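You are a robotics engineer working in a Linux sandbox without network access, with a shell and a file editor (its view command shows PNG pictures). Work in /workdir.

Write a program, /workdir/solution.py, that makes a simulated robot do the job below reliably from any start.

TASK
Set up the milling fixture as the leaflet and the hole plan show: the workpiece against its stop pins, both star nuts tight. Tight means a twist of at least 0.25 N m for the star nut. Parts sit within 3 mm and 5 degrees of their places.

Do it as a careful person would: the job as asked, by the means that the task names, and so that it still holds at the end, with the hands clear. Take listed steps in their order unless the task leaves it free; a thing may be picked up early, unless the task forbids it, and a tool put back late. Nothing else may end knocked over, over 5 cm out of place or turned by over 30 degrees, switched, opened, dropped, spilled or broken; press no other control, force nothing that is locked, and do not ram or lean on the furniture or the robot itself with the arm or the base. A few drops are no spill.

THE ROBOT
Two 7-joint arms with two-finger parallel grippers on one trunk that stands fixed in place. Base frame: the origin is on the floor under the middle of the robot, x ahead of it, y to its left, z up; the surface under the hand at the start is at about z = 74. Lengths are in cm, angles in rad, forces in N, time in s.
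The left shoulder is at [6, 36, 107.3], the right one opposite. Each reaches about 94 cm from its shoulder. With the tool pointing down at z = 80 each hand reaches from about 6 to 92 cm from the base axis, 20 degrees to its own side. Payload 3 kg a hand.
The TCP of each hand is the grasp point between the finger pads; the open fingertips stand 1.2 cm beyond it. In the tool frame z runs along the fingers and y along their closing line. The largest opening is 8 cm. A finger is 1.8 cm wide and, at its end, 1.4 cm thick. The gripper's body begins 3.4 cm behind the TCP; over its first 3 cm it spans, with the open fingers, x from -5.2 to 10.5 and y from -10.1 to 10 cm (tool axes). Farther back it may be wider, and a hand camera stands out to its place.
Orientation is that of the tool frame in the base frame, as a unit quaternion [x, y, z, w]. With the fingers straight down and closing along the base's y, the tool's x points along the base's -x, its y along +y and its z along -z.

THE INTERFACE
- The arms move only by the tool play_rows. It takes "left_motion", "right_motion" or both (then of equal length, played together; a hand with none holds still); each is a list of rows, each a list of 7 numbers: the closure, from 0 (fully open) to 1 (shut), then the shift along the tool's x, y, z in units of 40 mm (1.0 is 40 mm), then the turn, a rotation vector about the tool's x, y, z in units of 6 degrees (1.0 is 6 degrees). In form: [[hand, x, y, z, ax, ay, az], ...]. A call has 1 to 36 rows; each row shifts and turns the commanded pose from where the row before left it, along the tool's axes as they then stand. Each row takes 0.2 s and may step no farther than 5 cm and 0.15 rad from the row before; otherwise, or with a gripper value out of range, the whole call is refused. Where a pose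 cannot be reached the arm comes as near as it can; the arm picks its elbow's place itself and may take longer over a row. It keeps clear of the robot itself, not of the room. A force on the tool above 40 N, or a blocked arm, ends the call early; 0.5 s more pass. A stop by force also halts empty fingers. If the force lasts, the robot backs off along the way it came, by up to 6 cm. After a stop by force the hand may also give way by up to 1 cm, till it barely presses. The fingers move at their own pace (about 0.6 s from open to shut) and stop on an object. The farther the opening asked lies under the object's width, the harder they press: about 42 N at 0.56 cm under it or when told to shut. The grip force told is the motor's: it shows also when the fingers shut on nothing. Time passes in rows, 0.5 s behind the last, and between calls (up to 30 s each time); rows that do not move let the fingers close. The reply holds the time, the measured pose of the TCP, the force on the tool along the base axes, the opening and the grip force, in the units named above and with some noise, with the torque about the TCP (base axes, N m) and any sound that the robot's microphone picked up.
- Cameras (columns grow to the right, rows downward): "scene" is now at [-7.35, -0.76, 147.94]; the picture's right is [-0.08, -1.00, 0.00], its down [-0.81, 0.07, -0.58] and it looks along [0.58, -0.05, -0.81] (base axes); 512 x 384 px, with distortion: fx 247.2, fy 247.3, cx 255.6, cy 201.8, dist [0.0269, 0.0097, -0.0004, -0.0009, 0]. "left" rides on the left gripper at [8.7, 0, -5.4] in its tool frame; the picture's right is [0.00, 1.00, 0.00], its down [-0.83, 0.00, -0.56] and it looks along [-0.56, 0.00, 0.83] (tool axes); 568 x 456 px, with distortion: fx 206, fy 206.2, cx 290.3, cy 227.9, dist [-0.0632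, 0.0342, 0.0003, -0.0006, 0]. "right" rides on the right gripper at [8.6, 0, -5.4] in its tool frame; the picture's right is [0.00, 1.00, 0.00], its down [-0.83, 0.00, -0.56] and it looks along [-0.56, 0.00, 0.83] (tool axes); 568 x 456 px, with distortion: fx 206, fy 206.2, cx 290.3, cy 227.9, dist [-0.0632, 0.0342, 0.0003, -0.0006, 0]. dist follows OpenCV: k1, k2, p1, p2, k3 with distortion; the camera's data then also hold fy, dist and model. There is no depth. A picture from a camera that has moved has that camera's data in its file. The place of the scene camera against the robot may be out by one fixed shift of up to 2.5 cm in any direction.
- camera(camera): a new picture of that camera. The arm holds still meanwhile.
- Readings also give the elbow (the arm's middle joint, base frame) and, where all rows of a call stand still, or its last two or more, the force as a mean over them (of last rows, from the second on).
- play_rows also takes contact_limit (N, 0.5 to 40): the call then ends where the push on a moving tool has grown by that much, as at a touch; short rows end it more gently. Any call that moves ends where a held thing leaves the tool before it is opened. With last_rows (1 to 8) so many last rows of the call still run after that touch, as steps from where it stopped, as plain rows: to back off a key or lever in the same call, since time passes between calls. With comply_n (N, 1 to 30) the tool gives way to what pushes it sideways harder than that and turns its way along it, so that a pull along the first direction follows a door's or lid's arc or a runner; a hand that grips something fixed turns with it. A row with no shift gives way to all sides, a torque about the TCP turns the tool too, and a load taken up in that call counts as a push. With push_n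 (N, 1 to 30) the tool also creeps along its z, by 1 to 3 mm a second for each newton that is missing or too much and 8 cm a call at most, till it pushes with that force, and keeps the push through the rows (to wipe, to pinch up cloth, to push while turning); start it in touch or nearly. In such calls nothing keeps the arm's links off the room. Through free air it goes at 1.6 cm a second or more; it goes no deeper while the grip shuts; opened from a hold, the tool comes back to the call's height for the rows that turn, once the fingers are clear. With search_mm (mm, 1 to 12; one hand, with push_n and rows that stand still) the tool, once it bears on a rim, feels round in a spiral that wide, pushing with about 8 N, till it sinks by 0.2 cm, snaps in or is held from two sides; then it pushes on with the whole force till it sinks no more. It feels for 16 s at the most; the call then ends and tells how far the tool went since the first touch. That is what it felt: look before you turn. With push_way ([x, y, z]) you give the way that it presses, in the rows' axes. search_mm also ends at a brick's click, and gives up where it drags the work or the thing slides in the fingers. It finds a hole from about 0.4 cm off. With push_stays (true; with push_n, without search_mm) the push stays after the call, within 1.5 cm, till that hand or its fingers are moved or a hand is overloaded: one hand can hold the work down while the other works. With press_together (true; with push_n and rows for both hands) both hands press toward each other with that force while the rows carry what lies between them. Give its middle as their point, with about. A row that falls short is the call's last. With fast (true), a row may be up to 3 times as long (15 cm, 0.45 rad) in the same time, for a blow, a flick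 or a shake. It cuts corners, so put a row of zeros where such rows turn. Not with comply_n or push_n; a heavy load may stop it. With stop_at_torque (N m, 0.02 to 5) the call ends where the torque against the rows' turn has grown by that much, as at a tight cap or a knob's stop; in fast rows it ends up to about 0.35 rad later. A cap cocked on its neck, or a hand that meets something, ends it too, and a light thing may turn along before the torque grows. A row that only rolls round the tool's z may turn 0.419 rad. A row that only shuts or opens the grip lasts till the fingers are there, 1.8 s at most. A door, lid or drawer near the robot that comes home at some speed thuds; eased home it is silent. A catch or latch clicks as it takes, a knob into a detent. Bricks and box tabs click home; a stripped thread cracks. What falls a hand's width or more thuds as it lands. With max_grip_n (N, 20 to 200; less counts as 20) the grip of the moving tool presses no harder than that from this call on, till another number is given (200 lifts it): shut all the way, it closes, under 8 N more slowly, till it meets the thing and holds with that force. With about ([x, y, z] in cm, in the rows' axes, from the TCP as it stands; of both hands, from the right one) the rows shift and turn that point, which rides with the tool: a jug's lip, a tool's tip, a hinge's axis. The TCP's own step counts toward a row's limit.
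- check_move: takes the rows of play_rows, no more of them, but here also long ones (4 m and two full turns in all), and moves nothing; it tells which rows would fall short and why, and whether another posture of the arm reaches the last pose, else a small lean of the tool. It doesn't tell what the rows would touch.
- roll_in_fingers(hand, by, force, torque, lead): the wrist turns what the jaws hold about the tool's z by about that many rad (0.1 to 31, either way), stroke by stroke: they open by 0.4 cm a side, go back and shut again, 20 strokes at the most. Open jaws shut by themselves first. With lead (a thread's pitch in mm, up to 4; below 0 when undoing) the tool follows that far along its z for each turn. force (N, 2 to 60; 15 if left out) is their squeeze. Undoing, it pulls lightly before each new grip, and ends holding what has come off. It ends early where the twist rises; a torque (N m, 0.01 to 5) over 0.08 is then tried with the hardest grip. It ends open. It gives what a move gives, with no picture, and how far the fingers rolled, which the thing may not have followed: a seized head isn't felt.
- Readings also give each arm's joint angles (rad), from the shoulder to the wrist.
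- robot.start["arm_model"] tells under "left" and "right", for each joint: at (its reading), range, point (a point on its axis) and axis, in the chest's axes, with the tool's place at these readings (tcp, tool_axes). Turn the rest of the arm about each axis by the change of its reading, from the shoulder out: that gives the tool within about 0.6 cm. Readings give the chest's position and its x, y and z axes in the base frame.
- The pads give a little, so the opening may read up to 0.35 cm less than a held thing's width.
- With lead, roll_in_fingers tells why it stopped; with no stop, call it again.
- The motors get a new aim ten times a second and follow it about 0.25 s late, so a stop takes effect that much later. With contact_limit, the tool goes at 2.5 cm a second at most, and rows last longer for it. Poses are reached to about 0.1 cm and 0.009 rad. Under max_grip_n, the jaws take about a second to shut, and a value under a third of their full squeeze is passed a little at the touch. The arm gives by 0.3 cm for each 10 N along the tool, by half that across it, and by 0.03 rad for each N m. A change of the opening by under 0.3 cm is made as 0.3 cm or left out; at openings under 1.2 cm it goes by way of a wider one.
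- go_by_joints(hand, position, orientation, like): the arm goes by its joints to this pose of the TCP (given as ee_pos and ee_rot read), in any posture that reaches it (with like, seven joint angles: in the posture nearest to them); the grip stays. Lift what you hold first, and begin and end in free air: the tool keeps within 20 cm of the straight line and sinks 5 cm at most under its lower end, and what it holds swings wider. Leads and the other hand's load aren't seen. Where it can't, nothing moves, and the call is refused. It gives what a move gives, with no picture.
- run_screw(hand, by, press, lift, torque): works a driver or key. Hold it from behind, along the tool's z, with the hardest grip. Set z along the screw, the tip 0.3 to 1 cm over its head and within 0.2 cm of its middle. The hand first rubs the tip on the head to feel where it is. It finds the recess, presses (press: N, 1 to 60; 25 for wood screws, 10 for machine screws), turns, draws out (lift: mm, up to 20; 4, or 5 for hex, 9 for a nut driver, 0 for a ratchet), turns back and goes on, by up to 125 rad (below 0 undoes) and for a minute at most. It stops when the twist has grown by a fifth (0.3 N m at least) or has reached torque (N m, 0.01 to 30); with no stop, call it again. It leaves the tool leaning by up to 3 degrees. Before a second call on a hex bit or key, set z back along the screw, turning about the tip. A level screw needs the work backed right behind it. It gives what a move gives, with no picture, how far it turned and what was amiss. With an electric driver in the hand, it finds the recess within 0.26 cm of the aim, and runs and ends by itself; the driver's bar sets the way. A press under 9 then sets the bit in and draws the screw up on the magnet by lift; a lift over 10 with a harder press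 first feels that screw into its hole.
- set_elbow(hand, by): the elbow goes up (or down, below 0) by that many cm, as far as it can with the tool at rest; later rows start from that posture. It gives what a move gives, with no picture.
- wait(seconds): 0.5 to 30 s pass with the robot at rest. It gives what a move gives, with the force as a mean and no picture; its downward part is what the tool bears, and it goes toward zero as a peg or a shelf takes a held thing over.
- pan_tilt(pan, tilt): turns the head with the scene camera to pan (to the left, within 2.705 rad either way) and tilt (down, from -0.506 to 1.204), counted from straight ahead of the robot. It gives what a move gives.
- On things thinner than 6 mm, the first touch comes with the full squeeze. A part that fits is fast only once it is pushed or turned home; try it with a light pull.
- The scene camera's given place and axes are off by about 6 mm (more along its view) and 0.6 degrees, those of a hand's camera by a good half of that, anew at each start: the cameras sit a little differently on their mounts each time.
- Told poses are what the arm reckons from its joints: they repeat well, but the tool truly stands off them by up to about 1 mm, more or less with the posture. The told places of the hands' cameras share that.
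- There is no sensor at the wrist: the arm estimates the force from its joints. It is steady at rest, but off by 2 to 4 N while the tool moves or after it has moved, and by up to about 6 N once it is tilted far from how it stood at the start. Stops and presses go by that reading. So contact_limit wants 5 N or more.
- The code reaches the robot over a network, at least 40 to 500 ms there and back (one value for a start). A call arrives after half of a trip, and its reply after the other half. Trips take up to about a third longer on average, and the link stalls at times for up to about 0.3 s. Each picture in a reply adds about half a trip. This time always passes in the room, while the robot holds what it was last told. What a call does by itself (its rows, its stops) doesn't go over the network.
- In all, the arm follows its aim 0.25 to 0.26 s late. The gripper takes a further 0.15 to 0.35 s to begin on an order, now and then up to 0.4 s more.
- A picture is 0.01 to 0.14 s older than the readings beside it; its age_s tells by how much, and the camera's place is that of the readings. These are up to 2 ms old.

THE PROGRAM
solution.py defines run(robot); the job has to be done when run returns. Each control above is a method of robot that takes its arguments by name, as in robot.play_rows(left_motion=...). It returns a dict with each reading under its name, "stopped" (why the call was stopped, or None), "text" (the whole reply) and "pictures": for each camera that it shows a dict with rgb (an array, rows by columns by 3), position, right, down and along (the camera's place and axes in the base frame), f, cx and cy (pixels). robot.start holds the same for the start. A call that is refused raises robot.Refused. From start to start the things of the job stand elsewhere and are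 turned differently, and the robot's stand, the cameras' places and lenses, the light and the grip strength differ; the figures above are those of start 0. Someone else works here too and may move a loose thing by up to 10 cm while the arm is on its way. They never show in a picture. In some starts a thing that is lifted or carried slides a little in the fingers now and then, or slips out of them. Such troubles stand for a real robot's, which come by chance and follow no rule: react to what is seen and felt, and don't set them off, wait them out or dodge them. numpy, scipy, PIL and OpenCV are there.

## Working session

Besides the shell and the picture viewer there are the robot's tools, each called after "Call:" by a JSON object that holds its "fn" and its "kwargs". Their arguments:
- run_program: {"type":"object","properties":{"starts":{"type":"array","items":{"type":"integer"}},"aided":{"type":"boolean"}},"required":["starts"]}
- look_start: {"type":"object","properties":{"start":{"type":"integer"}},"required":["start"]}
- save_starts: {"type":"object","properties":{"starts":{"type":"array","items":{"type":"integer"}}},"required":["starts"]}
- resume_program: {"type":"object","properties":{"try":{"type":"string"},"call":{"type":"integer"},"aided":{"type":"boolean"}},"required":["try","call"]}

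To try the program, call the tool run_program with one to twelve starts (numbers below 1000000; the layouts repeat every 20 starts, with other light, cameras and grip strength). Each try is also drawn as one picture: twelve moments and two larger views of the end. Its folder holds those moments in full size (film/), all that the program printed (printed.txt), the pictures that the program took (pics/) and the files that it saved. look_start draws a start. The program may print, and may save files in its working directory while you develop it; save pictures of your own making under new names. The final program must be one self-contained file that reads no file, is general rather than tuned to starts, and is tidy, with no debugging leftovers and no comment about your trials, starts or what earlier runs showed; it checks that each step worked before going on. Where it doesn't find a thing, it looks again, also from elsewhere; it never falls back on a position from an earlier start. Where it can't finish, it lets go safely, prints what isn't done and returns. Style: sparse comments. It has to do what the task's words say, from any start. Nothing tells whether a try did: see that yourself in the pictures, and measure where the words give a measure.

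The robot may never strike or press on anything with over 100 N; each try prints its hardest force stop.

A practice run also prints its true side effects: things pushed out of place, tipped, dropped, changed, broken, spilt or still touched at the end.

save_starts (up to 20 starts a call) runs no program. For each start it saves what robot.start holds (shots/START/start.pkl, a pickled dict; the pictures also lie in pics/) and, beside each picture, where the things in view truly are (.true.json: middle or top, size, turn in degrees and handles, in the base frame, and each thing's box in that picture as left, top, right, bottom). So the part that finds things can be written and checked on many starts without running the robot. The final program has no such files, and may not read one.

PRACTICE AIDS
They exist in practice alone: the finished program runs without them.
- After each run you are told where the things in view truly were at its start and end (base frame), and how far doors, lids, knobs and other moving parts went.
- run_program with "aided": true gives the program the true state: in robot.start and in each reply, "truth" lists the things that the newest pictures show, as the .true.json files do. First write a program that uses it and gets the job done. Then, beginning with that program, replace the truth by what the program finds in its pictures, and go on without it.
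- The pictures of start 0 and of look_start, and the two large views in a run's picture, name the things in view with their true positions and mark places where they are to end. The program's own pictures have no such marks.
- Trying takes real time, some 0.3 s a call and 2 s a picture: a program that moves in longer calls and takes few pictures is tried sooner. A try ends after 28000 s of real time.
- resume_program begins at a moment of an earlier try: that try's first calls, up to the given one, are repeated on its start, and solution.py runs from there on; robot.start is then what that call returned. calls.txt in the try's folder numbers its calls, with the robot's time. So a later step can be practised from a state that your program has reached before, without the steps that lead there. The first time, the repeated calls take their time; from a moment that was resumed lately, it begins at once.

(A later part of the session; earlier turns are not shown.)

```bash
cd /workdir && ls && wc -l src/*.py && cat src/a_geom.py src/b_view.py
```

```text
__pycache__
build.sh
dev
lg
pics
runs
shots
solution.py
src
start0
v
why
   83 src/a_geom.py
  161 src/b_view.py
  225 src/c_parts.py
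   71 src/c_search.py
  150 src/d_bench.py
  227 src/e_arm.py
  103 src/f_plan.py
  455 src/g_job.py
 1475 total
import itertools
import math

import cv2
import numpy as np
from scipy import ndimage
from scipy.optimize import least_squares
from scipy.spatial import cKDTree
from scipy.spatial.transform import Rotation

DOWN = np.diag([-1.0, 1.0, -1.0])
SIDE, UP = np.eye(3)[1:]
TIP = 1.2

PITCH = 3.0
HOLE_R = 0.52
PLATE_HALF = np.array([15.0, 9.0])
PLATE_THICK = 2.2
STAND_THICK = 2.0
SHANK = 1.5
STUDS = ("C2", "C8")
STUD_TOP = 6.0
GRID = np.array([[(c - 4) * PITCH, (r - 2) * PITCH, 0.0] for r in range(5) for c in range(9)])


def rot(v):
    return cv2.Rodrigues(np.array(v, float))[0]


def rotvec(R):
    return Rotation.from_matrix(R).as_rotvec()


def rz(a):
    return rot([0, 0, a])


def ry(a):
    return rot([0, a, 0])


def norm(v):
    return np.linalg.norm(v, axis=-1)


def unit(v):
    return v / np.maximum(norm(v), 1e-9)[..., None]


def wrap(a, period=2 * math.pi):
    return (a + period / 2) % period - period / 2


def swing(a, b):
    """Rotation vector of the shortest turn from direction a to direction b."""
    axis = np.cross(a, b)
    return unit(axis) * math.atan2(norm(axis), a @ b)


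def heading(R):
    return math.atan2(R[1, 0], R[0, 0])


def tool_frame(yaw, lean=0.0):
    """Fingers down; a positive lean lifts the camera's side."""
    return rz(yaw) @ ry(lean) @ DOWN


def sample(img, uv):
    """Bilinear samples of a picture at points of any shape."""
    flat = np.asarray(uv, np.float32).reshape(-1, 2)
    grid = np.vstack([flat, np.zeros((256 - len(flat) % 256, 2), np.float32)]).reshape(-1, 256, 2)
    out = cv2.remap(img, grid, None, cv2.INTER_LINEAR, borderMode=cv2.BORDER_REPLICATE)
    return out.reshape(-1, *img.shape[2:])[:len(flat)].reshape(uv.shape[:-1] + img.shape[2:])


def lattice(low, high, step, z=0.0):
    x, y = np.meshgrid(np.arange(low[0], high[0], step), np.arange(low[1], high[1], step), indexing="ij")
    return np.stack([x, y, np.full_like(x, z)], -1)


def corners(low, high):
    return np.array([[x, y, z] for x in (low[0], high[0]) for y in (low[1], high[1]) for z in (low[2], high[2])])


# Brightness, red against green and blue against green, as logarithms relative to the table's wood: (low, high).
COLOURS = {
    "wood": ((-0.9, 0.5), (-0.14, 0.14), (-0.18, 0.12)),
    "black": ((-4.0, -0.55), (-0.45, 0.0), (0.05, 0.65)),
    "silver": ((-0.35, 2.0), (-0.42, -0.06), (0.18, 0.55)),
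    "gold": ((-0.9, 0.5), (-0.15, 0.2), (-1.2, -0.26)),
    "red": ((-1.5, 0.3), (0.5, 1.6), (0.08, 0.6)),
    "orange": ((-1.3, 0.3), (0.26, 1.1), (-1.0, -0.02)),
    "green": ((-1.5, 0.3), (-1.8, -0.36), (-0.6, 0.12)),
    "blue": ((-1.5, 0.3), (-1.2, -0.45), (0.62, 1.6)),
}
TONES = np.array([[1 / 3, 1, 0], [1 / 3, -1, -1], [1 / 3, 0, 1]], np.float32)


class View:
    """One picture with its camera; mount is the correction of the told camera pose."""

    def __init__(self, pic, mount=np.zeros(6)):
        self.rgb = cv2.GaussianBlur(np.asarray(pic["rgb"], np.float32) + 8, (0, 0), 0.6)
        self.told_p = np.array(pic["position"], float)
        self.told_R = Rotation.from_matrix(np.array([pic["right"], pic["down"], pic["along"]], float).T).as_matrix()
        self.focal = np.array([pic["f"], pic.get("fy", pic["f"])])
        self.centre = np.array([pic["cx"], pic["cy"]])
        self.dist = np.array(pic.get("dist", np.zeros(5)), float)
        self.clear = np.zeros(self.rgb.shape[:2], np.uint8)
        self.clear[4:-4, 4:-4] = 255
        self.wood = np.zeros(3)
        self.set_mount(mount)

    def set_mount(self, mount):
        self.p = self.told_p + self.told_R @ mount[:3]
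        self.R = self.told_R @ rot(mount[3:6])

    def project(self, P):
        q = (P - self.p) @ self.R
        z = np.maximum(q[..., 2], 0.3)
        x, y = q[..., 0] / z, q[..., 1] / z
        r = np.minimum(x * x + y * y, 9.0)
        k1, k2, p1, p2, k3 = self.dist
        g = 1 + r * (k1 + r * (k2 + r * k3))
        u = x * g + 2 * p1 * x * y + p2 * (r + 2 * x * x)
        v = y * g + 2 * p2 * x * y + p1 * (r + 2 * y * y)
        return np.stack([u, v], -1) * self.focal + self.centre

    def sees(self, uv):
        return sample(self.clear, uv) == 255

    def scale(self, P):
        """Pixels for each cm at a point."""
        return self.focal[0] / max((P - self.p) @ self.R[:, 2], 3.0)

    def mask_hand(self, p, R, width):
        """Blanks out the camera's own gripper."""
        w = width / 2
        pad = corners((-0.9, w + 0.1, -0.5), (0.9, w + 1.5, TIP - 0.15))
        finger = np.vstack([corners((-0.9, w + 0.1, -0.5), (0.9, w + 1.6, -0.5)), corners((-1.1, w + 0.3, -3.4), (1.1, w + 2.7, -2.3))])
        for block in (pad, pad * [1, -1, 1], finger, finger * [1, -1, 1]):
            cv2.fillConvexPoly(self.clear, cv2.convexHull(self.project(p + block @ R.T).round().astype(np.int32)), 0)
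        self.clear[int(self.project(p + R @ [2.1, 0, -3.2])[1]):] = 0

    def tone(self, uv):
        return np.log(sample(self.rgb, uv)) @ TONES

    def match(self, uv, colour):
        """How well these pixels match a colour, from 0 to 1."""
        tone, (low, high) = self.tone(uv) - self.wood, np.transpose(COLOURS[colour])
        return np.clip((np.minimum(tone - low, high - tone) * [4, 10, 10]).min(-1) + 0.7, 0, 1)


def wood_tone(views, z):
    """The commonest warm tone on the table."""
    spots = lattice((25, -60), (80, 55), 1.0, z)
    tones = np.vstack([v.tone(uv)[v.sees(uv)] for v in views for uv in [v.project(spots)]])
    return np.median(tones[tones[:, 1] - tones[:, 2] > 0.2], axis=0)


def find_grid(view, z):
    """Rough middle and turn of the hole grid."""
    spots = lattice((20, -45), (95, 45), 1 / 6, z)
    uv = view.project(spots)
    grey = sample(np.log(view.rgb).mean(-1), uv)
    dark = cv2.morphologyEx(grey, cv2.MORPH_CLOSE, cv2.getStructuringElement(cv2.MORPH_ELLIPSE, (11, 11))) - grey
    dark = cv2.GaussianBlur(dark, (0, 0), 1.5) * view.sees(uv)
    pts = spots[(dark == ndimage.maximum_filter(dark, 9)) & (dark > 0.2)][:, :2]
    if len(pts) < 20:
        return None
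    best = (29, None, None)
    for i, j in cKDTree(pts).query_pairs(1.1 * PITCH):
        d = pts[j] - pts[i]
        q = (pts - pts[i]) @ rz(wrap(math.atan2(d[1], d[0]), math.pi / 2))[:2, :2] / PITCH
        k = np.round(q)
        A = np.c_[k, np.ones(len(k))]
        on = (np.abs(q - k).max(1) < 0.2) & (np.abs(k).max(1) <= 2)
        if norm(d) < 0.9 * PITCH or on.sum() < 12:
            continue
        for _ in range(3):
            M = np.linalg.lstsq(A[on], pts[on], rcond=None)[0]
            on = (norm(A @ M - pts) < 0.45) & (np.abs(k).max(1) <= 8)
        votes = np.zeros((17, 17))
        votes[k[on, 0].astype(int) + 8, k[on, 1].astype(int) + 8] = 1
        for shape, along in (((5, 9), 1), ((9, 5), 0)):
            total = ndimage.uniform_filter(votes, shape, mode="constant") * len(GRID)
            a, b = np.unravel_index(total.argmax(), total.shape)
            if total[a, b] > best[0] + 0.5:
                best = (total[a, b], np.array([a - 8, b - 8, 1]) @ M, math.atan2(M[along, 1], M[along, 0]))
    if best[1] is None:
        return None
    middle, yaw = np.append(best[1], z), best[2]
    stripe = np.array([[u, -8.35, 0] for u in range(-12, 13, 2)])
    blue = [np.median(view.tone(view.project(middle + stripe @ rz(a).T))[:, 2]) for a in (yaw, yaw + math.pi)]
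    return middle, wrap(yaw + math.pi * (blue[1] < blue[0]))


def hole_centres(view, middle, R, reach):
    """Indices and pixels of the holes whose rims are clean circles."""
    a = np.linspace(0, 2 * math.pi, 32, endpoint=False)
    spokes = np.stack([np.cos(a), np.sin(a), 0 * a], -1)
    A = np.c_[spokes[:, :2], np.ones(len(a))]
    grey, centre = view.rgb.mean(-1), GRID.copy()
    for span in (reach, 0.25, 0.2):
        r = np.linspace(max(HOLE_R - span, 0.05), HOLE_R + span, 31)
        uv = view.project(middle + (centre[:, None, None] + spokes[None, :, None] * r[:, None]) @ R.T)
        profile = sample(grey, uv)
        rise = np.maximum(np.diff(profile, axis=-1), 0) ** 2 + 1e-6
        edge = (rise * (r[1:] + r[:-1]) / 2).sum(-1) / rise.sum(-1)
        fit = edge @ np.linalg.pinv(A).T
        centre[:, :2] += fit[:, :2]
    step = np.log(profile[..., -3:].mean(-1) / profile[..., :3].mean(-1))
    good = ((edge - fit @ A.T).std(1) < 0.035) & (step.min(1) > 0.15) & (np.abs(fit[:, 2] - HOLE_R) < 0.1) & view.sees(uv).all((1, 2))
    return np.flatnonzero(good), view.project(middle + centre[good] @ R.T)


def calibrate(views, z):
    """Bundle adjustment on the holes: the camera's mount, and the plate's middle and turn."""
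    def misfit(x):
        for view in views:
            view.set_mount(x[:6])
        errors = [(v.project(x[6:9] + GRID[k] @ rz(x[9]).T) - uv).ravel() for v, (k, uv) in zip(views, holes)]
        return np.concatenate(errors + [x[:6] / [2, 2, 2, 0.03, 0.03, 0.03]])

    for view in views:
        view.set_mount(np.zeros(6))
    grids = [find_grid(view, z) for view in views]
    found = [grid for grid in grids if grid]
    if len(found) < 3:
        return None
    middle, yaw = min(found, key=lambda a: sum(norm(a[0] - b[0]) + 5 * abs(wrap(a[1] - b[1])) for b in found))
    holes = []
    for view, grid in zip(views, grids):
        own, turn = grid or (middle, yaw)
        holes.append(hole_centres(view, middle + wrap(own - middle, PITCH), rz(yaw + wrap(turn - yaw, math.pi / 2)), 0.4))
    x = np.r_[np.zeros(6), middle, yaw]
    for _ in range(3):
        x = least_squares(misfit, x, loss="soft_l1", f_scale=0.5).x
        errors = misfit(x)
        holes = [hole_centres(view, x[6:9], rz(x[9]), 0.3) for view in views]
    if sum(len(k) > 12 for k, _ in holes) < 3 or np.median(np.abs(errors)) > 0.5 or norm(x[:3]) > 2.0:
        return None
    return x[:6], x[6:9], x[9]
```

```bash
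cd /workdir && cat src/c_parts.py src/c_search.py
```

```text
FAINT = 0.4  # weight of edges on bare steel, which mirrors its surroundings

# Spread allowed in a fit, along and about three axes.
FREE = (0.5, 0.5, 0.3, 0.15, 0.15, 0.2)
FLAT = (0.5, 0.5, 0.03, 0.002, 0.002, 0.2)
GRIPPED = (0.3, 0.05, 0.3, 0.01, 0.15, 0.01)


def ring(r, lobes=0.0):
    a = np.linspace(0, 2 * math.pi, 36 if lobes else 12 + 4 * round(3 * r), endpoint=False)
    return (r + lobes * np.cos(6 * a))[:, None] * np.c_[np.cos(a), np.sin(a)]


def mirrored(half, step):
    """Evenly spaced points round a polygon, given its corners on one side of the x axis."""
    points = np.array(half + [(x, -y) for x, y in half[::-1]] + half[:1], float)
    run = np.r_[0, np.cumsum(norm(np.diff(points, axis=0)))]
    s = np.linspace(0, run[-1], round(run[-1] / step), endpoint=False)
    return np.c_[np.interp(s, run, points[:, 0]), np.interp(s, run, points[:, 1])]


def lifted(xy, z):
    return np.c_[xy, np.full(len(xy), z)]


def outward(outline):
    along = unit(np.roll(outline, -1, 0) - np.roll(outline, 1, 0))
    return lifted(along[:, ::-1] * [1, -1], 0.0)


class Shape:
    """A stack of prisms (outline, bottom, top, colour) about z, with bores (radius, x, height, facing) and a ball."""

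    def __init__(self, name, prisms, bores=(), ball=None, bevel=0.0, period=0.0):
        self.name, self.prisms, self.ball, self.period = name, prisms, ball, period
        self.height = sum(ball) if ball else prisms[-1][2]
        outline, self.grip_low, self.grip_high, self.colour = max(prisms, key=lambda q: norm(q[0]).max())
        self.radius, self.width = norm(outline).max(), np.ptp(outline[:, 1])
        self.centre = UP * (self.grip_low + self.grip_high) / 2
        rims, skin = [], []
        for outline, z0, z1, colour in prisms:
            side = outward(outline)
            inner = np.vstack([outline[::2] - 0.22 * side[::2, :2], 0.6 * outline[1::3]])
            inner = [p for p in inner if all(norm(p - [x, 0]) > r + 0.15 for r, x, _, _ in bores)]
            for z, way in ((z0, -1), (z1, 1)):
                rims.append(np.c_[lifted(outline, z), side, lifted(0 * outline, way), side, np.full(len(side), 1.0 if colour else FAINT)])
                skin += [(*p, z, 0, 0, way, colour) for p in inner]
            skin += [(*p, z0 + (z1 - z0) * s, *n, colour) for s in (0.25, 0.75) for p, n in zip(outline[::2], side[::2])]
        for r, x, z, way in bores:
            face = lifted(0 * ring(r), way)
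            rims.append(np.c_[lifted(ring(r) + [x, 0], z), face, face, outward(ring(r)), np.full(len(face), 0.7)])
        rims = np.vstack(rims)
        rims = rims[~self.contains(rims[:, :3] + 0.05 * rims[:, 6:9], -0.05)]
        self.rim, self.rim_side, self.rim_face, across = np.hsplit(rims[:, :-1], 4)
        self.rim_weight = rims[:, -1]
        self.rim_along = np.cross(UP, across)
        self.rim_bevel = bevel * (self.rim_face[:, 2:] > self.rim_side[:, 2:])
        self.skin, self.skin_out = np.hsplit(np.array([q[:6] for q in skin]), 2)
        self.skin_colour = np.array([q[6] for q in skin])
        self.cloud = np.vstack([self.rim, self.skin, UP * self.height])

    def contains(self, P, margin=0.04):
        a, r, z = np.arctan2(P[..., 1], P[..., 0]), np.hypot(P[..., 0], P[..., 1]), P[..., 2]
        inside = norm(P - UP * self.ball[0]) < self.ball[1] - margin if self.ball else np.zeros(r.shape, bool)
        for outline, z0, z1, _ in self.prisms:
            reach = np.interp(a, np.arctan2(outline[:, 1], outline[:, 0]), norm(outline), period=2 * math.pi)
            inside |= (z > z0 + 0.01) & (z < z1 - 0.01) & (r < reach - margin)
        return inside

    def shows(self, P, eye):
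        steps = np.array([0.2, 0.5, 0.9, 1.4, 2.0, 2.8, 4.0])[:, None, None]
        return ~self.contains(P + steps * unit(eye - P)).any(0)

    def edges(self, eye):
        """Points, directions and weights of the edges seen from eye."""
        side, face = (((eye - self.rim) * n).sum(1) for n in (self.rim_side, self.rim_face))
        rim = self.rim - self.rim_bevel * np.where((side + face > 0)[:, None], self.rim_face, self.rim_side)
        rows = [np.c_[rim, self.rim_along, self.rim_weight * np.where(side * face < 0, 1.0, 0.6)][(side > 0) | (face > 0)]]
        for outline, z0, z1, colour in self.prisms:
            facing = ((eye[:2] - outline) * outward(outline)[:, :2]).sum(1)
            for i in np.flatnonzero(facing * np.roll(facing, 1) < 0):
                xy = outline[i if abs(facing[i]) < abs(facing[i - 1]) else i - 1]
                rows += [[*xy, z, *UP, 1.0 if colour else FAINT] for z in np.arange(z0 + 0.2, z1 - 0.1, 0.3)]
        if self.ball:
            toward = unit(eye - UP * self.ball[0])
            spokes = lifted(ring(1.0), 0.0) @ rot(swing(UP, toward)).T
            rows.append(np.c_[UP * self.ball[0] + self.ball[1] * spokes, np.cross(toward, spokes), np.full(len(spokes), FAINT)])
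        rows = np.vstack(rows)
        rows = rows[self.shows(rows[:, :3], eye)]
        return rows[:, :3], rows[:, 3:6], rows[:, 6]


def pin(name, r, top, colour, *more, **options):
    return Shape(name, [(ring(0.46), 0.0, SHANK, ""), (ring(r), SHANK, top, colour), *more], bevel=0.12, **options)


PAD = pin("rest pad", 0.88, 2.7, "black")
STOP = pin("stop pin", 1.04, 3.9, "silver")
HEEL = pin("heel post", 1.08, 4.5, "gold")
SETTER = pin("tool setter", 1.35, 4.8, "orange", (ring(0.9), 4.8, 5.4, "silver"))
BALL = pin("datum ball", 1.0, 2.7, "green", (ring(0.35), 2.7, 3.5, ""), ball=(4.2, 0.75))
WASHER = Shape("washer", [(ring(1.28), 0.0, 0.8, "silver")], [(0.53, 0, 0.8, 1), (0.53, 0, 0.0, -1)], bevel=0.07)
NUT = Shape("star nut", [(ring(0.85), 0.0, 0.9, ""), (ring(1.78, 0.24), 0.9, 2.2, "red")], [(0.53, 0, 2.2, 1)], period=math.pi / 3)
CLAMP = Shape("strap clamp", [(mirrored([(4.2, 1.4), (-2.1, 1.4), (-3.6, 0.65)], 0.45), 0.0, 1.2, "black")],
              [(0.53, 0, 1.2, 1), (0.53, 0, 0.0, -1)], period=2 * math.pi)
WORK = Shape("workpiece", [(mirrored([(7.9, 2.8), (-7.9, 2.8)], 0.7), 0.0, 1.8, "silver"),
                           (mirrored([(4.7, 2.4), (4.3, 2.8), (-4.3, 2.8), (-4.7, 2.4)], 0.7), 1.8, 3.4, "silver")],
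             [(1.6, 0, 3.4, 1), (0.45, 3.4, 3.4, 1), (0.45, -3.4, 3.4, 1)], period=math.pi)
PINS = (PAD, STOP, HEEL, SETTER, BALL)


class Part:
    """A shape at a pose; what lies under floor is hidden."""

    def __init__(self, shape, p, R, floor=0.0):
        self.shape, self.p, self.R, self.floor = shape, np.array(p, float), R, floor
        self.sharp, self.score, self.resting, self.views = 0.0, 0.0, False, []

    def moved(self, by=0.0, turn=np.eye(3)):
        """A copy, shifted and turned about its centre."""
        return Part(self.shape, self.centre + by - turn @ self.R @ self.shape.centre, turn @ self.R, self.floor)

    def out_of(self, p, R):
        """The part in the room, if its pose is given in this frame."""
        return Part(self.shape, p + R @ self.p, R @ self.R)

    def within(self, p, R):
        return Part(self.shape, (self.p - p) @ R, R.T @ self.R)

    @property
    def centre(self):
        return self.p + self.R @ self.shape.centre

    @property
    def cloud(self):
        return self.p + self.shape.cloud @ self.R.T

    @property
    def core(self):
        return self.centre + 0.7 * (self.cloud - self.centre)

    @property
    def tilt(self):
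        return math.acos(np.clip(self.R[2, 2], -1, 1))

    def edges(self, view):
        """Edge points in the room, their pixels, their normals in the picture and their weights."""
        points, along, weight = self.shape.edges((view.p - self.p) @ self.R)
        P = self.p + points @ self.R.T
        uv = view.project(P)
        run = view.project(P + 0.05 * along @ self.R.T) - uv
        keep = view.sees(uv) & (P[:, 2] > self.floor - 0.1)
        weight = weight * np.minimum(norm(run) * norm(P - view.p) / (0.05 * view.focal[0]), 1)
        return P[keep], uv[keep], unit(run[keep])[:, ::-1] * [1, -1], weight[keep]

    def face(self, eye):
        """Points of the skin whose colour can be told from eye, and their colours."""
        shape, eye = self.shape, (eye - self.p) @ self.R
        facing = (unit(eye - shape.skin) * shape.skin_out).sum(1) > 0.3
        mirror = (shape.skin_colour == "silver") & (shape.skin_out @ self.R[2] < 0.5)
        keep = facing & ~mirror & (shape.skin_colour != "") & shape.shows(shape.skin, eye)
        return self.p + shape.skin[keep] @ self.R.T, shape.skin_colour[keep]

    def measure(self, view, reach):
        """Offsets of the picture's edges from the part's, their strength, and their change with the pose."""
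        P, uv, normal, weight = self.edges(view)
        scale = view.scale(self.centre)
        s = np.linspace(-1, 1, 21) * max(reach * scale, 1.5)
        line = uv[:, None] + s[:, None] * normal[:, None]
        a, b = sample(view.rgb, line + 0.7 * normal[:, None]), sample(view.rgb, line - 0.7 * normal[:, None])
        slope = norm(a - b)
        crest = (slope[:, 1:-1] >= slope[:, :-2]) & (slope[:, 1:-1] >= slope[:, 2:])
        rows, k = np.arange(len(P)), 1 + (slope[:, 1:-1] * crest * np.exp(-(s[1:-1] / s[-1]) ** 2)).argmax(1)
        before, peak, after = slope[rows, k - 1], slope[rows, k], slope[rows, k + 1]
        offset = s[k] + (s[1] - s[0]) * np.clip((after - before) / np.maximum(4 * peak - 2 * before - 2 * after, 1e-3), -1, 1)
        strength = np.clip(norm(np.log(a[rows, k] / b[rows, k])) / 0.15 - 0.3, 0, 1) * crest.any(1)
        if reach <= 0.2:
            gap = (uv + offset[:, None] * normal)[:, None] - uv
            nearer = np.abs((gap * normal).sum(-1)) < np.abs(offset)[:, None] - 0.5
            strength[(nearer & (norm(gap) < 0.25 * scale) & (np.abs(normal @ normal.T) > 0.85)).any(1)] = 0
        J = np.stack([((view.project(P + 0.01 * e) - uv) * normal).sum(1) / 0.01 for e in np.eye(3)], 1)
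        slack = 0.4 + 0.035 * scale
        return offset / slack, strength, weight, np.hstack([J, np.cross(P - self.centre, J)]) / slack

    def fit(self, views, freedom, axes=np.eye(3), reach=0.35):
        """Draws the part onto its edges; freedom is the spread allowed along and about the axes."""
        basis = np.kron(np.eye(2), axes) * freedom
        moved = np.zeros(6)
        for span, soft in ((reach, 3.0), (0.7 * reach, 2.0), (0.2, 1.2), (0.15, 0.8), (0.15, 0.8)):
            offset, strength, weight, J = (np.concatenate(q) for q in zip(*(self.measure(view, span) for view in views)))
            J, step = J @ basis, np.zeros(6)
            for _ in range(3):
                w = 0.5 * strength * weight / (1 + ((offset - J @ step) / soft) ** 2)
                step = np.linalg.solve((J.T * w) @ J + np.eye(6), (J.T * w) @ offset - moved)
            moved += step
            shift, turn = np.split(basis @ step, 2)
            centre, self.R = self.centre + shift, rot(turn) @ self.R
            self.p = centre - self.R @ self.shape.centre
        (self.sharp, self.score), self.views = self.judge(views), views
        return self

    def judge(self, views):
        """How well the part matches the pictures where it is, from 0 to 1: by its edges, and by edges and colour."""
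        edge = weights = match = count = 0.0
        for view in views:
            offset, strength, weight, _ = self.measure(view, 0.15)
            edge, weights = edge + (strength * np.exp(-offset ** 2 / 2)) @ weight, weights + weight.sum()
            P, colours = self.face(view.p)
            uv = view.project(P)
            seen = view.sees(uv)
            match += sum(view.match(uv[seen & (colours == c)], c).sum() for c in set(colours))
            count += seen.sum()
        return edge / (weights + 3) * np.array([1, match / (count + 1)])

    def shown_in(self, views):
        """The nearest few views that have the part well in the picture."""
        good = [v for v in views if v.sees(v.project(self.centre)) and unit(self.centre - v.p) @ v.R[:, 2] > 0.55]
        return sorted(good, key=lambda v: norm(self.centre - v.p))[:5]

    def overlaps(self, other):
        if norm(self.centre - other.centre) > 12:
            return False
        return any(a.shape.contains((b.core - a.p) @ a.R).mean() > 0.15 for a, b in ((self, other), (other, self)))


CELL = 0.25
SURE = 0.27
SHARP = 0.33
STANDING, LYING, UPENDED = 0.0, math.pi / 2, math.pi


class Overhead:
    """The pictures laid onto level planes of a region: colour shares and edge directions."""

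    def __init__(self, views, low, high):
        self.views, self.low, self.high, self.layers = views, np.array(low, float), np.array(high, float), {}

    def layer(self, z, colour):
        key = round(z / 0.3), colour
        if key not in self.layers:
            spots = lattice(self.low, self.high, CELL, key[0] * 0.3)
            total, weights = np.zeros(spots.shape[:2] + (4,), np.float32), np.zeros(spots.shape[:2] + (1,), np.float32)
            for view in self.views:
                near = np.abs(spots[:, 0, 0] - view.p[0]) < 40, np.abs(spots[0, :, 1] - view.p[1]) < 40
                if min(n.sum() for n in near) < 3:
                    continue
                part = np.ix_(*near)
                uv = view.project(spots[part])
                weight = (view.sees(uv) * unit(view.p - spots[part])[..., 2] ** 4)[..., None]
                gx, gy = np.gradient(np.log(sample(view.rgb, uv)), axis=(0, 1))
                xx, yy, xy = (gx * gx).sum(-1), (gy * gy).sum(-1), (gx * gy).sum(-1)
                edges = np.stack([xx, yy, xy], -1) / (xx + yy + 0.01)[..., None]
                total[part] += weight * np.dstack([view.match(uv, colour), edges])
                weights[part] += weight
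            self.layers[key] = total / (weights + 0.02), weights[..., 0]
        return self.layers[key]

    def candidates(self, shape, tilt, floor, allowed, count):
        """The likeliest places of a shape that rests at this tilt on this level."""
        period = 2 * math.pi if tilt == LYING else shape.period
        turns = np.linspace(0, period, max(1, round(period * max(shape.radius, 1.6) / 0.5)), endpoint=False)
        scores, parts = [], []
        for turn in turns:
            part = Part(shape, np.zeros(3), rz(turn) @ ry(tilt))
            part.p = -part.centre * [1, 1, 0] + UP * (floor - part.cloud[:, 2].min())
            eye = part.centre + [0.01, 0.02, 300]
            face, colours = part.face(eye)
            face = face[colours == shape.colour]
            z = part.centre[2] if tilt == LYING else np.median(face[:, 2])
            points, along, _ = shape.edges((eye - part.p) @ part.R)
            points, along = part.p + points @ part.R.T, along @ part.R.T
            level = (np.abs(points[:, 2] - z) < 0.75) & (np.abs(along[:, 2]) < 0.7)
            nx, ny = unit(along[level, 1::-1] * [1, -1]).T
            layer = self.layer(z, shape.colour)[0]
            edge = sum(correlate(layer[..., i + 1], points[level], w) for i, w in enumerate((nx * nx, ny * ny, 2 * nx * ny)))
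            scores.append(edge * correlate(layer[..., 0], face, np.ones(len(face))))
            parts.append(part)
        best, turn = np.max(scores, 0), np.argmax(scores, 0)
        peaks = np.argwhere((best == ndimage.maximum_filter(best, 7)) & (best > 0.1))
        peaks = [k for k in sorted(peaks, key=lambda k: -best[tuple(k)]) if allowed(self.low + k * CELL)]
        return [Part(shape, parts[turn[i, j]].p + [*(self.low + [i * CELL, j * CELL]), 0], parts[turn[i, j]].R, floor) for i, j in peaks[:count]]


def correlate(layer, points, weights):
    """Mean of a layer over a weighted pattern of points, for each cell as the pattern's origin."""
    cells = np.round(points[:, :2] / CELL).astype(int)
    half = np.abs(cells).max()
    kernel = np.zeros((2 * half + 1, 2 * half + 1), np.float32)
    np.add.at(kernel, tuple((cells + half).T), weights / len(points))
    return cv2.filter2D(np.ascontiguousarray(layer), -1, kernel, borderType=cv2.BORDER_CONSTANT)


def tilts(shape):
    return (STANDING, LYING, UPENDED) if shape in PINS[:3] + (NUT,) else (STANDING, LYING) if shape in PINS else (STANDING,)
```

```bash
cd /workdir && cat src/d_bench.py src/e_arm.py
```

```text
class Bench:
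    """What is known of the table: the plate, the pin stand, the boards behind and the parts."""

    def __init__(self, middle, yaw):
        self.middle, self.R = middle, rz(yaw)
        self.table = middle[2] - PLATE_THICK
        self.low, self.high = np.array([middle[0] - 30, -80.0]), np.array([middle[0] + 32, 68.0])
        self.blocks = [(middle, self.R, PLATE_HALF)]
        self.top, self.walls = np.ones(lattice(self.low, self.high, CELL).shape[:2], bool), np.zeros((0, 3))
        self.loose, self.placed = [], []

    def hole(self, name, height=0.0):
        return self.middle + self.R @ GRID["ABCDE".index(name[0]) * 9 + int(name[1]) - 1] + UP * height

    def over(self, P, block, margin=0.0):
        top, R, half = block
        return (np.abs((P[..., :2] - top[:2]) @ R[:2, :2]) < half + margin).all(-1)

    def support(self, p):
        return max([self.table] + [block[0][2] for block in self.blocks if self.over(p, block, -0.2)])

    def on_top(self, p):
        return self.top[tuple(np.clip((p[:2] - self.low) / CELL, 0, np.array(self.top.shape) - 1).astype(int))]

    def obstacles(self, but=None):
        """Points on everything that stands above the table."""
        clouds = [top + lattice(-half, half + 0.01, 0.5).reshape(-1, 3) @ R.T for top, R, half in self.blocks]
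        clouds += [self.hole(name, z) + lifted(ring(0.4)[::2], 0.0) for name in STUDS for z in np.arange(0, STUD_TOP + 0.1, 1)]
        return np.vstack(clouds + [part.cloud for part in self.loose + self.placed if part is not but])

    def skyline(self):
        """A function that gives the height of what stands within 2 cm of each of some points."""
        def cells(P):
            return tuple(np.clip((P[:, :2] - self.low) / CELL, 0, np.array(self.top.shape) - 1).astype(int).T)

        points, heights = self.obstacles(), np.full(self.top.shape, self.table + 2.6, np.float32)
        np.maximum.at(heights, cells(points), points[:, 2])
        heights = cv2.dilate(heights, cv2.getStructuringElement(cv2.MORPH_ELLIPSE, (17, 17)))
        return lambda P: heights[cells(P)]

    def drift(self, view):
        """Where this picture shows the plate, against where it is taken to be."""
        k, uv = hole_centres(view, self.middle, self.R, 0.3)
        if len(k) < 4:
            return np.zeros(3)
        holes = self.middle + GRID[k] @ self.R.T
        return least_squares(lambda d: np.r_[(view.project(holes + d) - uv).ravel(), d * [2, 2, 6]], np.zeros(3), loss="cauchy", f_scale=0.7).x

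    def map_room(self, views):
        """Finds the table's free top, the pin stand and what stands behind."""
        overhead, spots = Overhead(views, self.low, self.high), lattice(self.low, self.high, CELL, self.table)
        (wood, weights), white = overhead.layer(self.table, "wood"), overhead.layer(self.table, "silver")[0][..., 0]
        blue = ndimage.binary_opening(overhead.layer(self.table + STAND_THICK, "blue")[0][..., 0] > 0.5, iterations=2)
        labels, count = ndimage.label(blue & (spots[..., 0] < self.middle[0] + 12))
        self.blocks = self.blocks[:1]
        if count:
            largest = labels == 1 + np.bincount(labels.ravel())[1:].argmax()
            middle, size, angle = cv2.minAreaRect(spots[largest][:, :2].astype(np.float32))
            self.blocks.append((np.array([*middle, self.table + STAND_THICK]), rz(math.radians(angle)), np.array(size) / 2))
        other = (wood[..., 0] < 0.35) & ~np.any([self.over(spots, block, 1.5) for block in self.blocks], 0)
        outside = ndimage.maximum_filter(ndimage.minimum_filter(other, 33), 33)
        self.top = ~ndimage.binary_dilation(outside, iterations=8, mask=other)
        back, walls = spots[:, 0, 0] > self.middle[0] + 5, [np.zeros((0, 3))]
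        for j in range(0, spots.shape[1], 3):
            behind = np.flatnonzero(back & ~self.top[:, j] & (weights[:, j] > 0))
            if len(behind) and self.top[behind[0] - 1, j]:
                leaning = white[behind[0]:behind[0] + 12, j].mean() > 0.4
                walls.append(spots[behind[0], j] + np.outer(np.arange(27 if leaning else 33), [0.55 * leaning, 0, 1]))
        self.walls = np.vstack(walls)

    def settle(self, part, views):
        """Fits a part freely, then as resting squarely on its support if the pictures agree."""
        views = part.shown_in(views)
        if not views:
            return part.moved()
        free = part.moved().fit(views, FREE)
        axis, square = free.R[:, 2], round(free.tilt / LYING) * LYING
        rest = free.moved(turn=rot(swing(axis, UP * math.cos(square) + unit(axis * [1, 1, 0]) * math.sin(square))))
        base = self.support(rest.centre)
        drops = np.array([base, base - SHANK] if base > self.table and part.shape in PINS else [base]) - rest.cloud[:, 2].min()
        drop = drops[np.abs(drops).argmin()]
        if abs(drop) < 0.5 and abs(free.tilt - square) < 0.2:
            rest = rest.moved(UP * drop)
            rest.floor, rest.resting = base, True
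            if rest.fit(views, FLAT, reach=0.25).score > 0.87 * free.score:
                return rest
        return free

    def track(self, part, views):
        """The part as these fresh views show it, or None if it is no longer there."""
        again = part.moved().fit(views, FLAT) if part.resting else part.moved().fit(part.views[:3] + views, FREE)
        again.resting = part.resting
        if again.judge(views[-1:])[0] > SHARP and norm(again.centre - part.centre) < 0.6:
            return again

    def search(self, views, wanted, low, high, levels):
        """Parts of the wanted shapes in a region, at rest in any way on these levels."""
        overhead, found = Overhead(views, np.maximum(low, self.low), np.minimum(high, self.high)), []
        for shape, count in wanted.items():
            for level, tilt in levels(shape):
                def allowed(xy):
                    taken = any(norm(xy - part.centre[:2]) < 0.7 for part in self.placed if part.shape is shape)
                    return self.on_top(xy) and not taken and level > self.support(xy) - SHANK - 0.3

                for guess in overhead.candidates(shape, tilt, level, allowed, count + 2):
                    part = self.settle(guess, views)
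                    if part.score > SURE and norm(part.centre - guess.centre) < 1.2:
                        found.append(part)
        return found

    def update(self, views, wanted, low, high):
        """Renews the loose parts in a region; True if none is missing then."""
        def usual(shape):
            return [(self.table, tilt) for tilt in tilts(shape)] + [(self.table + 0.6, STANDING)] * (shape in PINS)

        def raised(shape):
            return [(self.middle[2] + z, tilt) for z in (-1.0, -0.1, 1.2, 3.0, 4.4) for tilt in tilts(shape)]

        def missing():
            return {s: n for s, n in wanted.items() if sum(part.shape is s and part.score > 1.3 * SURE for part in self.loose) < n}

        def merge():
            self.loose = []
            for part in sorted(found, key=lambda q: -q.score * q.shape.radius ** 0.2):
                if sum(q.shape is part.shape for q in self.loose) < wanted.get(part.shape, 0) and not any(map(part.overlaps, self.loose + self.placed)):
                    self.loose.append(part)

        found = [part for part in self.loose if len(part.shown_in(views)) < 2 or (part.p[:2] < low + 2).any() or (part.p[:2] > high - 2).any()]
        found += self.search(views, wanted, low, high, usual)
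        merge()
        for top, _, half in self.blocks:
            near = np.maximum(low, top[:2] - norm(half)), np.minimum(high, top[:2] + norm(half))
            if missing() and (near[1] - near[0] > 4).all():
                found += self.search(views, missing(), *near, raised)
                merge()
        return len(self.loose) == sum(wanted.values())

    def free_spots(self, count):
        """Open places on the table, best those between the arms."""
        inland = ndimage.distance_transform_edt(self.top)[::8, ::8] * CELL
        spots = lattice(self.low, self.high, CELL, self.table)[::8, ::8][inland > 4]
        room = cKDTree(np.vstack([self.obstacles(), self.walls])[:, :2]).query(spots[:, :2])[0]
        merit = np.minimum(room, 6.5) - 0.06 * norm(spots[:, :2] - [42, 0])
        chosen = []
        for spot in spots[np.argsort(-merit)]:
            if len(chosen) < count and all(norm(spot - other) > 5 for other in chosen):
                chosen.append(spot)
        return chosen


FOLDED = 22.0  # least distance from shoulder to wrist at which the elbow stays up


class Trouble(Exception):
    """A step went wrong and has to be taken up again."""


class Link:
    """The robot with its latest readings."""

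    def __init__(self, robot):
        self.robot, self.last = robot, robot.start

    def call(self, name, **arguments):
        try:
            self.last = getattr(self.robot, name)(**arguments)
        except self.robot.Refused as refusal:
            raise Trouble(f"{name} was refused: {refusal}") from None
        return self.last


class Arm:
    """One arm: its readings, its commanded pose, its moves and what it holds."""

    def __init__(self, link, side):
        self.link, self.side = link, side
        self.sign = 1 if side == "left" else -1
        model = link.robot.start["arm_model"][side]
        self.shoulder = np.array(link.last["chest position"]) + model["point"][0]
        self.roll_range = model["range"][6]
        self.mount, self.bias, self.wood = np.zeros(6), np.zeros(3), np.zeros(3)
        self.closure, self.parked = 0.0, False
        self.held = self.held_width = self.held_look = None
        self.resync()

    def read(self, name):
        return self.link.last[f"{self.side}_{name}"]

    @property
    def p(self):
        return self.read("ee_pos") + self.bias

    @property
    def R(self):
        return Rotation.from_quat(self.read("ee_rot")).as_matrix()

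    def resync(self):
        self.aim_p, self.aim_R = self.p, self.R

    def posture(self, p, R):
        """Shoulder to wrist distance, wrist bend and wrist roll of the elbow-up posture."""
        z = R[:, 2]
        out = p - 20.7 * z - self.shoulder
        n = ahead = unit(np.cross(np.cross(z, out * [1, 1, 0]), z))
        for _ in range(4):
            wrist = out - 8.8 * n
            d = norm(wrist)
            e = wrist / d
            drop = math.acos(np.clip((d * d + 39.28 ** 2 - 32.66 ** 2) / (2 * d * 39.28), -1, 1)) + 0.21
            fore = e * math.cos(drop) - unit(UP - e * e[2]) * math.sin(drop)
            n = unit(fore - z * (fore @ z) + ahead * max(0.3 - fore @ ahead, 0))
        roll = self.sign * math.atan2(-n @ R[:, 1], -n @ R[:, 0])
        middle = sum(self.roll_range) / 2
        return d, math.atan2(fore @ n, fore @ z), middle + wrap(roll - middle)

    def slack(self, p, R):
        """How comfortably a pose is reached; below zero it is not."""
        d, bend, roll = self.posture(p, R)
        across = (self.sign * p[1] + 34) / 10
        return min((70.3 - d) / 10, (d - FOLDED) / 4, across, bend + 0.35, roll - self.roll_range[0] - 0.2, self.roll_range[1] - roll - 0.2)

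    def nearest(self, p, R):
        """The place, drawn towards the shoulder until it is in easy reach."""
        p = np.array(p, float)
        for _ in range(40):
            if self.posture(p, R)[0] > 67:
                p += unit((self.shoulder - p) * [1, 1, 0])
        return p

    def eased(self, p, R):
        """The orientation, leaned as far as it takes to keep the wrist off the shoulder."""
        axis = unit(np.cross(UP, p - self.shoulder))
        for _ in range(6):
            lack = FOLDED - 0.1 - self.posture(p, R)[0]
            if lack < 0.02:
                break
            R = rot(axis * lack / 20) @ R
        return R

    def path(self, stops, step=4.0, start=None):
        """Poses on the straight ways through these stops, turning the way round that the wrist allows."""
        poses, p0, R0, roll = [], self.aim_p if start is None else start, self.aim_R, self.read("joint angles")[6]
        for p1, R1 in stops:
            tip = swing(R0[:, 2], R1[:, 2])
            twist = heading(R0.T @ rot(tip).T @ R1)

            def leg(turn, n):
                return [(p0 + (p1 - p0) * s, rot(tip * s) @ R0 @ rz(turn * s)) for s in np.arange(1, n + 1) / n]

            rolls = np.unwrap([self.posture(*pose)[2] for pose in [(p0, R0)] + leg(twist, 5)])
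            roll += rolls[-1] - rolls[0]
            laps = round((sum(self.roll_range) / 2 - roll) / (2 * math.pi)) if abs(twist) > 0.25 else 0
            twist, roll = twist - self.sign * laps * 2 * math.pi, roll + laps * 2 * math.pi
            if norm(p1 - p0) > 0.005 or math.hypot(twist, norm(tip)) > 0.0005:
                poses += leg(twist, math.ceil(max(norm(p1 - p0) / step, math.hypot(twist, norm(tip)) / 0.135)))
                p0, R0 = poses[-1]
        return [(p, self.eased(p, R)) for p, R in poses]

    def in_rows(self, poses):
        """These poses with more put between them wherever a row would be too long."""
        steps, p0, R0 = [], self.aim_p, self.aim_R
        for p1, R1 in poses:
            turn = rotvec(R0.T @ R1)
            n = max(math.ceil(max(norm(p1 - p0) / 4.5, norm(turn) / 0.14)), 1)
            steps += [(p0 + (p1 - p0) * s, R0 @ rot(turn * s)) for s in np.arange(1, n + 1) / n]
            p0, R0 = p1, R1
        return steps

    def play(self, poses, **options):
        """Runs the commanded pose through these poses; False if the move was stopped or fell short."""
        self.parked, poses = False, self.in_rows(poses)
        for i in range(0, len(poses), 36):
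            rows, start = [], self.aim_p
            for p, R in poses[i:i + 36]:
                shift, turn = (p - self.aim_p) @ self.aim_R / 4, rotvec(self.aim_R.T @ R) / math.radians(6)
                rows.append([float(v) for v in (self.closure, *shift, *turn)])
                self.aim_p, self.aim_R = p, R
            reply = self.link.call("play_rows", **{self.side + "_motion": rows}, **options)
            short = any("out of reach" in key for key in reply)
            if short or set(options) - {"contact_limit"}:
                self.resync()
            elif reply["stopped"]:
                way = unit(self.aim_p - start)
                self.aim_p = self.aim_p + way * ((self.p - self.aim_p) @ way)
                if norm(self.aim_p - self.p) > 0.25 or norm(rotvec(self.aim_R.T @ self.R)) > 0.02:
                    self.resync()
            elif not options:
                self.aim_p = self.aim_p + 0.3 * (self.p - self.aim_p)
                self.aim_R = self.aim_R @ rot(0.3 * rotvec(self.aim_R.T @ self.R))
            self.check_hold()
            if short or reply["stopped"]:
                return False
        return True

    def check_hold(self):
        if self.held and self.read("width") < 0.5 * self.held_width:
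            name, self.held = self.held.shape.name, None
            raise Trouble(f"the {name} slipped out")

    def follow(self, poses):
        if not self.play(poses) and norm(self.p - poses[-1][0]) > 1.0:
            raise Trouble(f"the {self.side} arm did not get through")

    def move(self, *stops):
        self.follow(self.path(stops))

    @property
    def twisted(self):
        return abs(self.read("joint angles")[2]) > 1.2

    def untwist(self):
        p, R = self.p, self.R
        like = [-self.sign * math.atan2(*(p - self.shoulder)[1::-1]), 0.1, 0.0, 2.4, 0.0, 0.6, self.posture(p, R)[2]]
        self.link.call("go_by_joints", hand=self.side, position=self.read("ee_pos"), orientation=self.read("ee_rot"), like=like)
        self.resync()

    def shift(self, by):
        self.move((self.aim_p + by, self.aim_R))

    def feel(self, p, R=None, limit=7.0, step=0.4):
        """A slow move that ends at a touch; True if it touched."""
        return not self.play(self.path([(p, self.aim_R if R is None else R)], step), contact_limit=limit)

    def trim(self, p, tolerance=0.05):
        """Works off the joints' friction error in free air."""
        for _ in range(3):
            error = p - self.p
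            if not tolerance < norm(error * [1, 1, 0.5]) < 0.6 or self.feel(self.aim_p + 0.7 * error):
                return

    def stay(self, rows=1, **options):
        return self.play([(self.aim_p, self.aim_R)] * rows, **options)

    def set_gap(self, width):
        self.closure = float(np.clip(1 - width / 8, 0, 1))

    def open_to(self, width):
        self.held = None
        self.set_gap(width)
        self.stay()

    def look(self):
        picture = self.link.robot.camera(camera=self.side)["pictures"][self.side]
        view = View({**picture, "position": picture["position"] + self.bias}, self.mount)
        view.wood = self.wood
        view.mask_hand(self.p, self.R, self.read("width"))
        return view

    def shut_on(self, part, width):
        """Grips a part and notes how it sits and looks in the fingers."""
        self.open_to(0.0)
        if abs(self.read("width") - width) > 0.45:
            raise Trouble(f"the fingers missed the {part.shape.name}")
        held = part.within(self.p, self.R)
        across = held.R[:, 1] * np.sign(held.R[1, 1]) if part.shape.period else unit(SIDE - held.R[:, 2] * held.R[1, 2])
        square = rot(swing(across, SIDE)) if across[1] > 0.95 else np.eye(3)
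        self.held, self.held_width = held.moved(-held.centre * [0, 1, 0], square), self.read("width")
        self.held_look = self.seen_held(self.look(), self.held)

    def seen_held(self, view, guess):
        seen = guess.out_of(self.p, self.R).fit([view], GRIPPED, self.R)
        result = seen.within(self.p, self.R)
        result.sharp = seen.sharp
        return result

    def follow_slide(self, view):
        """Corrects the held part's place if it has slid in the fingers."""
        before = self.held_look
        now = self.seen_held(view, before)
        if now.sharp < 0.8 * before.sharp:
            guesses = [before.moved([x, 0, z], ry(a)) for x in (-0.5, 0, 0.5) for z in (-0.4, 0, 0.4, 0.8) for a in (-0.5, -0.25, 0, 0.25, 0.5)]
            now = max([now] + [self.seen_held(view, guess) for guess in guesses], key=lambda q: q.sharp)
        slide, turn = (now.centre - before.centre) * [1, 0, 1], rotvec(now.R @ before.R.T)[1]
        if now.sharp > max(0.75 * before.sharp, SHARP) and (norm(slide) > 0.2 or abs(turn) > 0.07):
            self.held, self.held_look = self.held.moved(slide, ry(turn)), now
```

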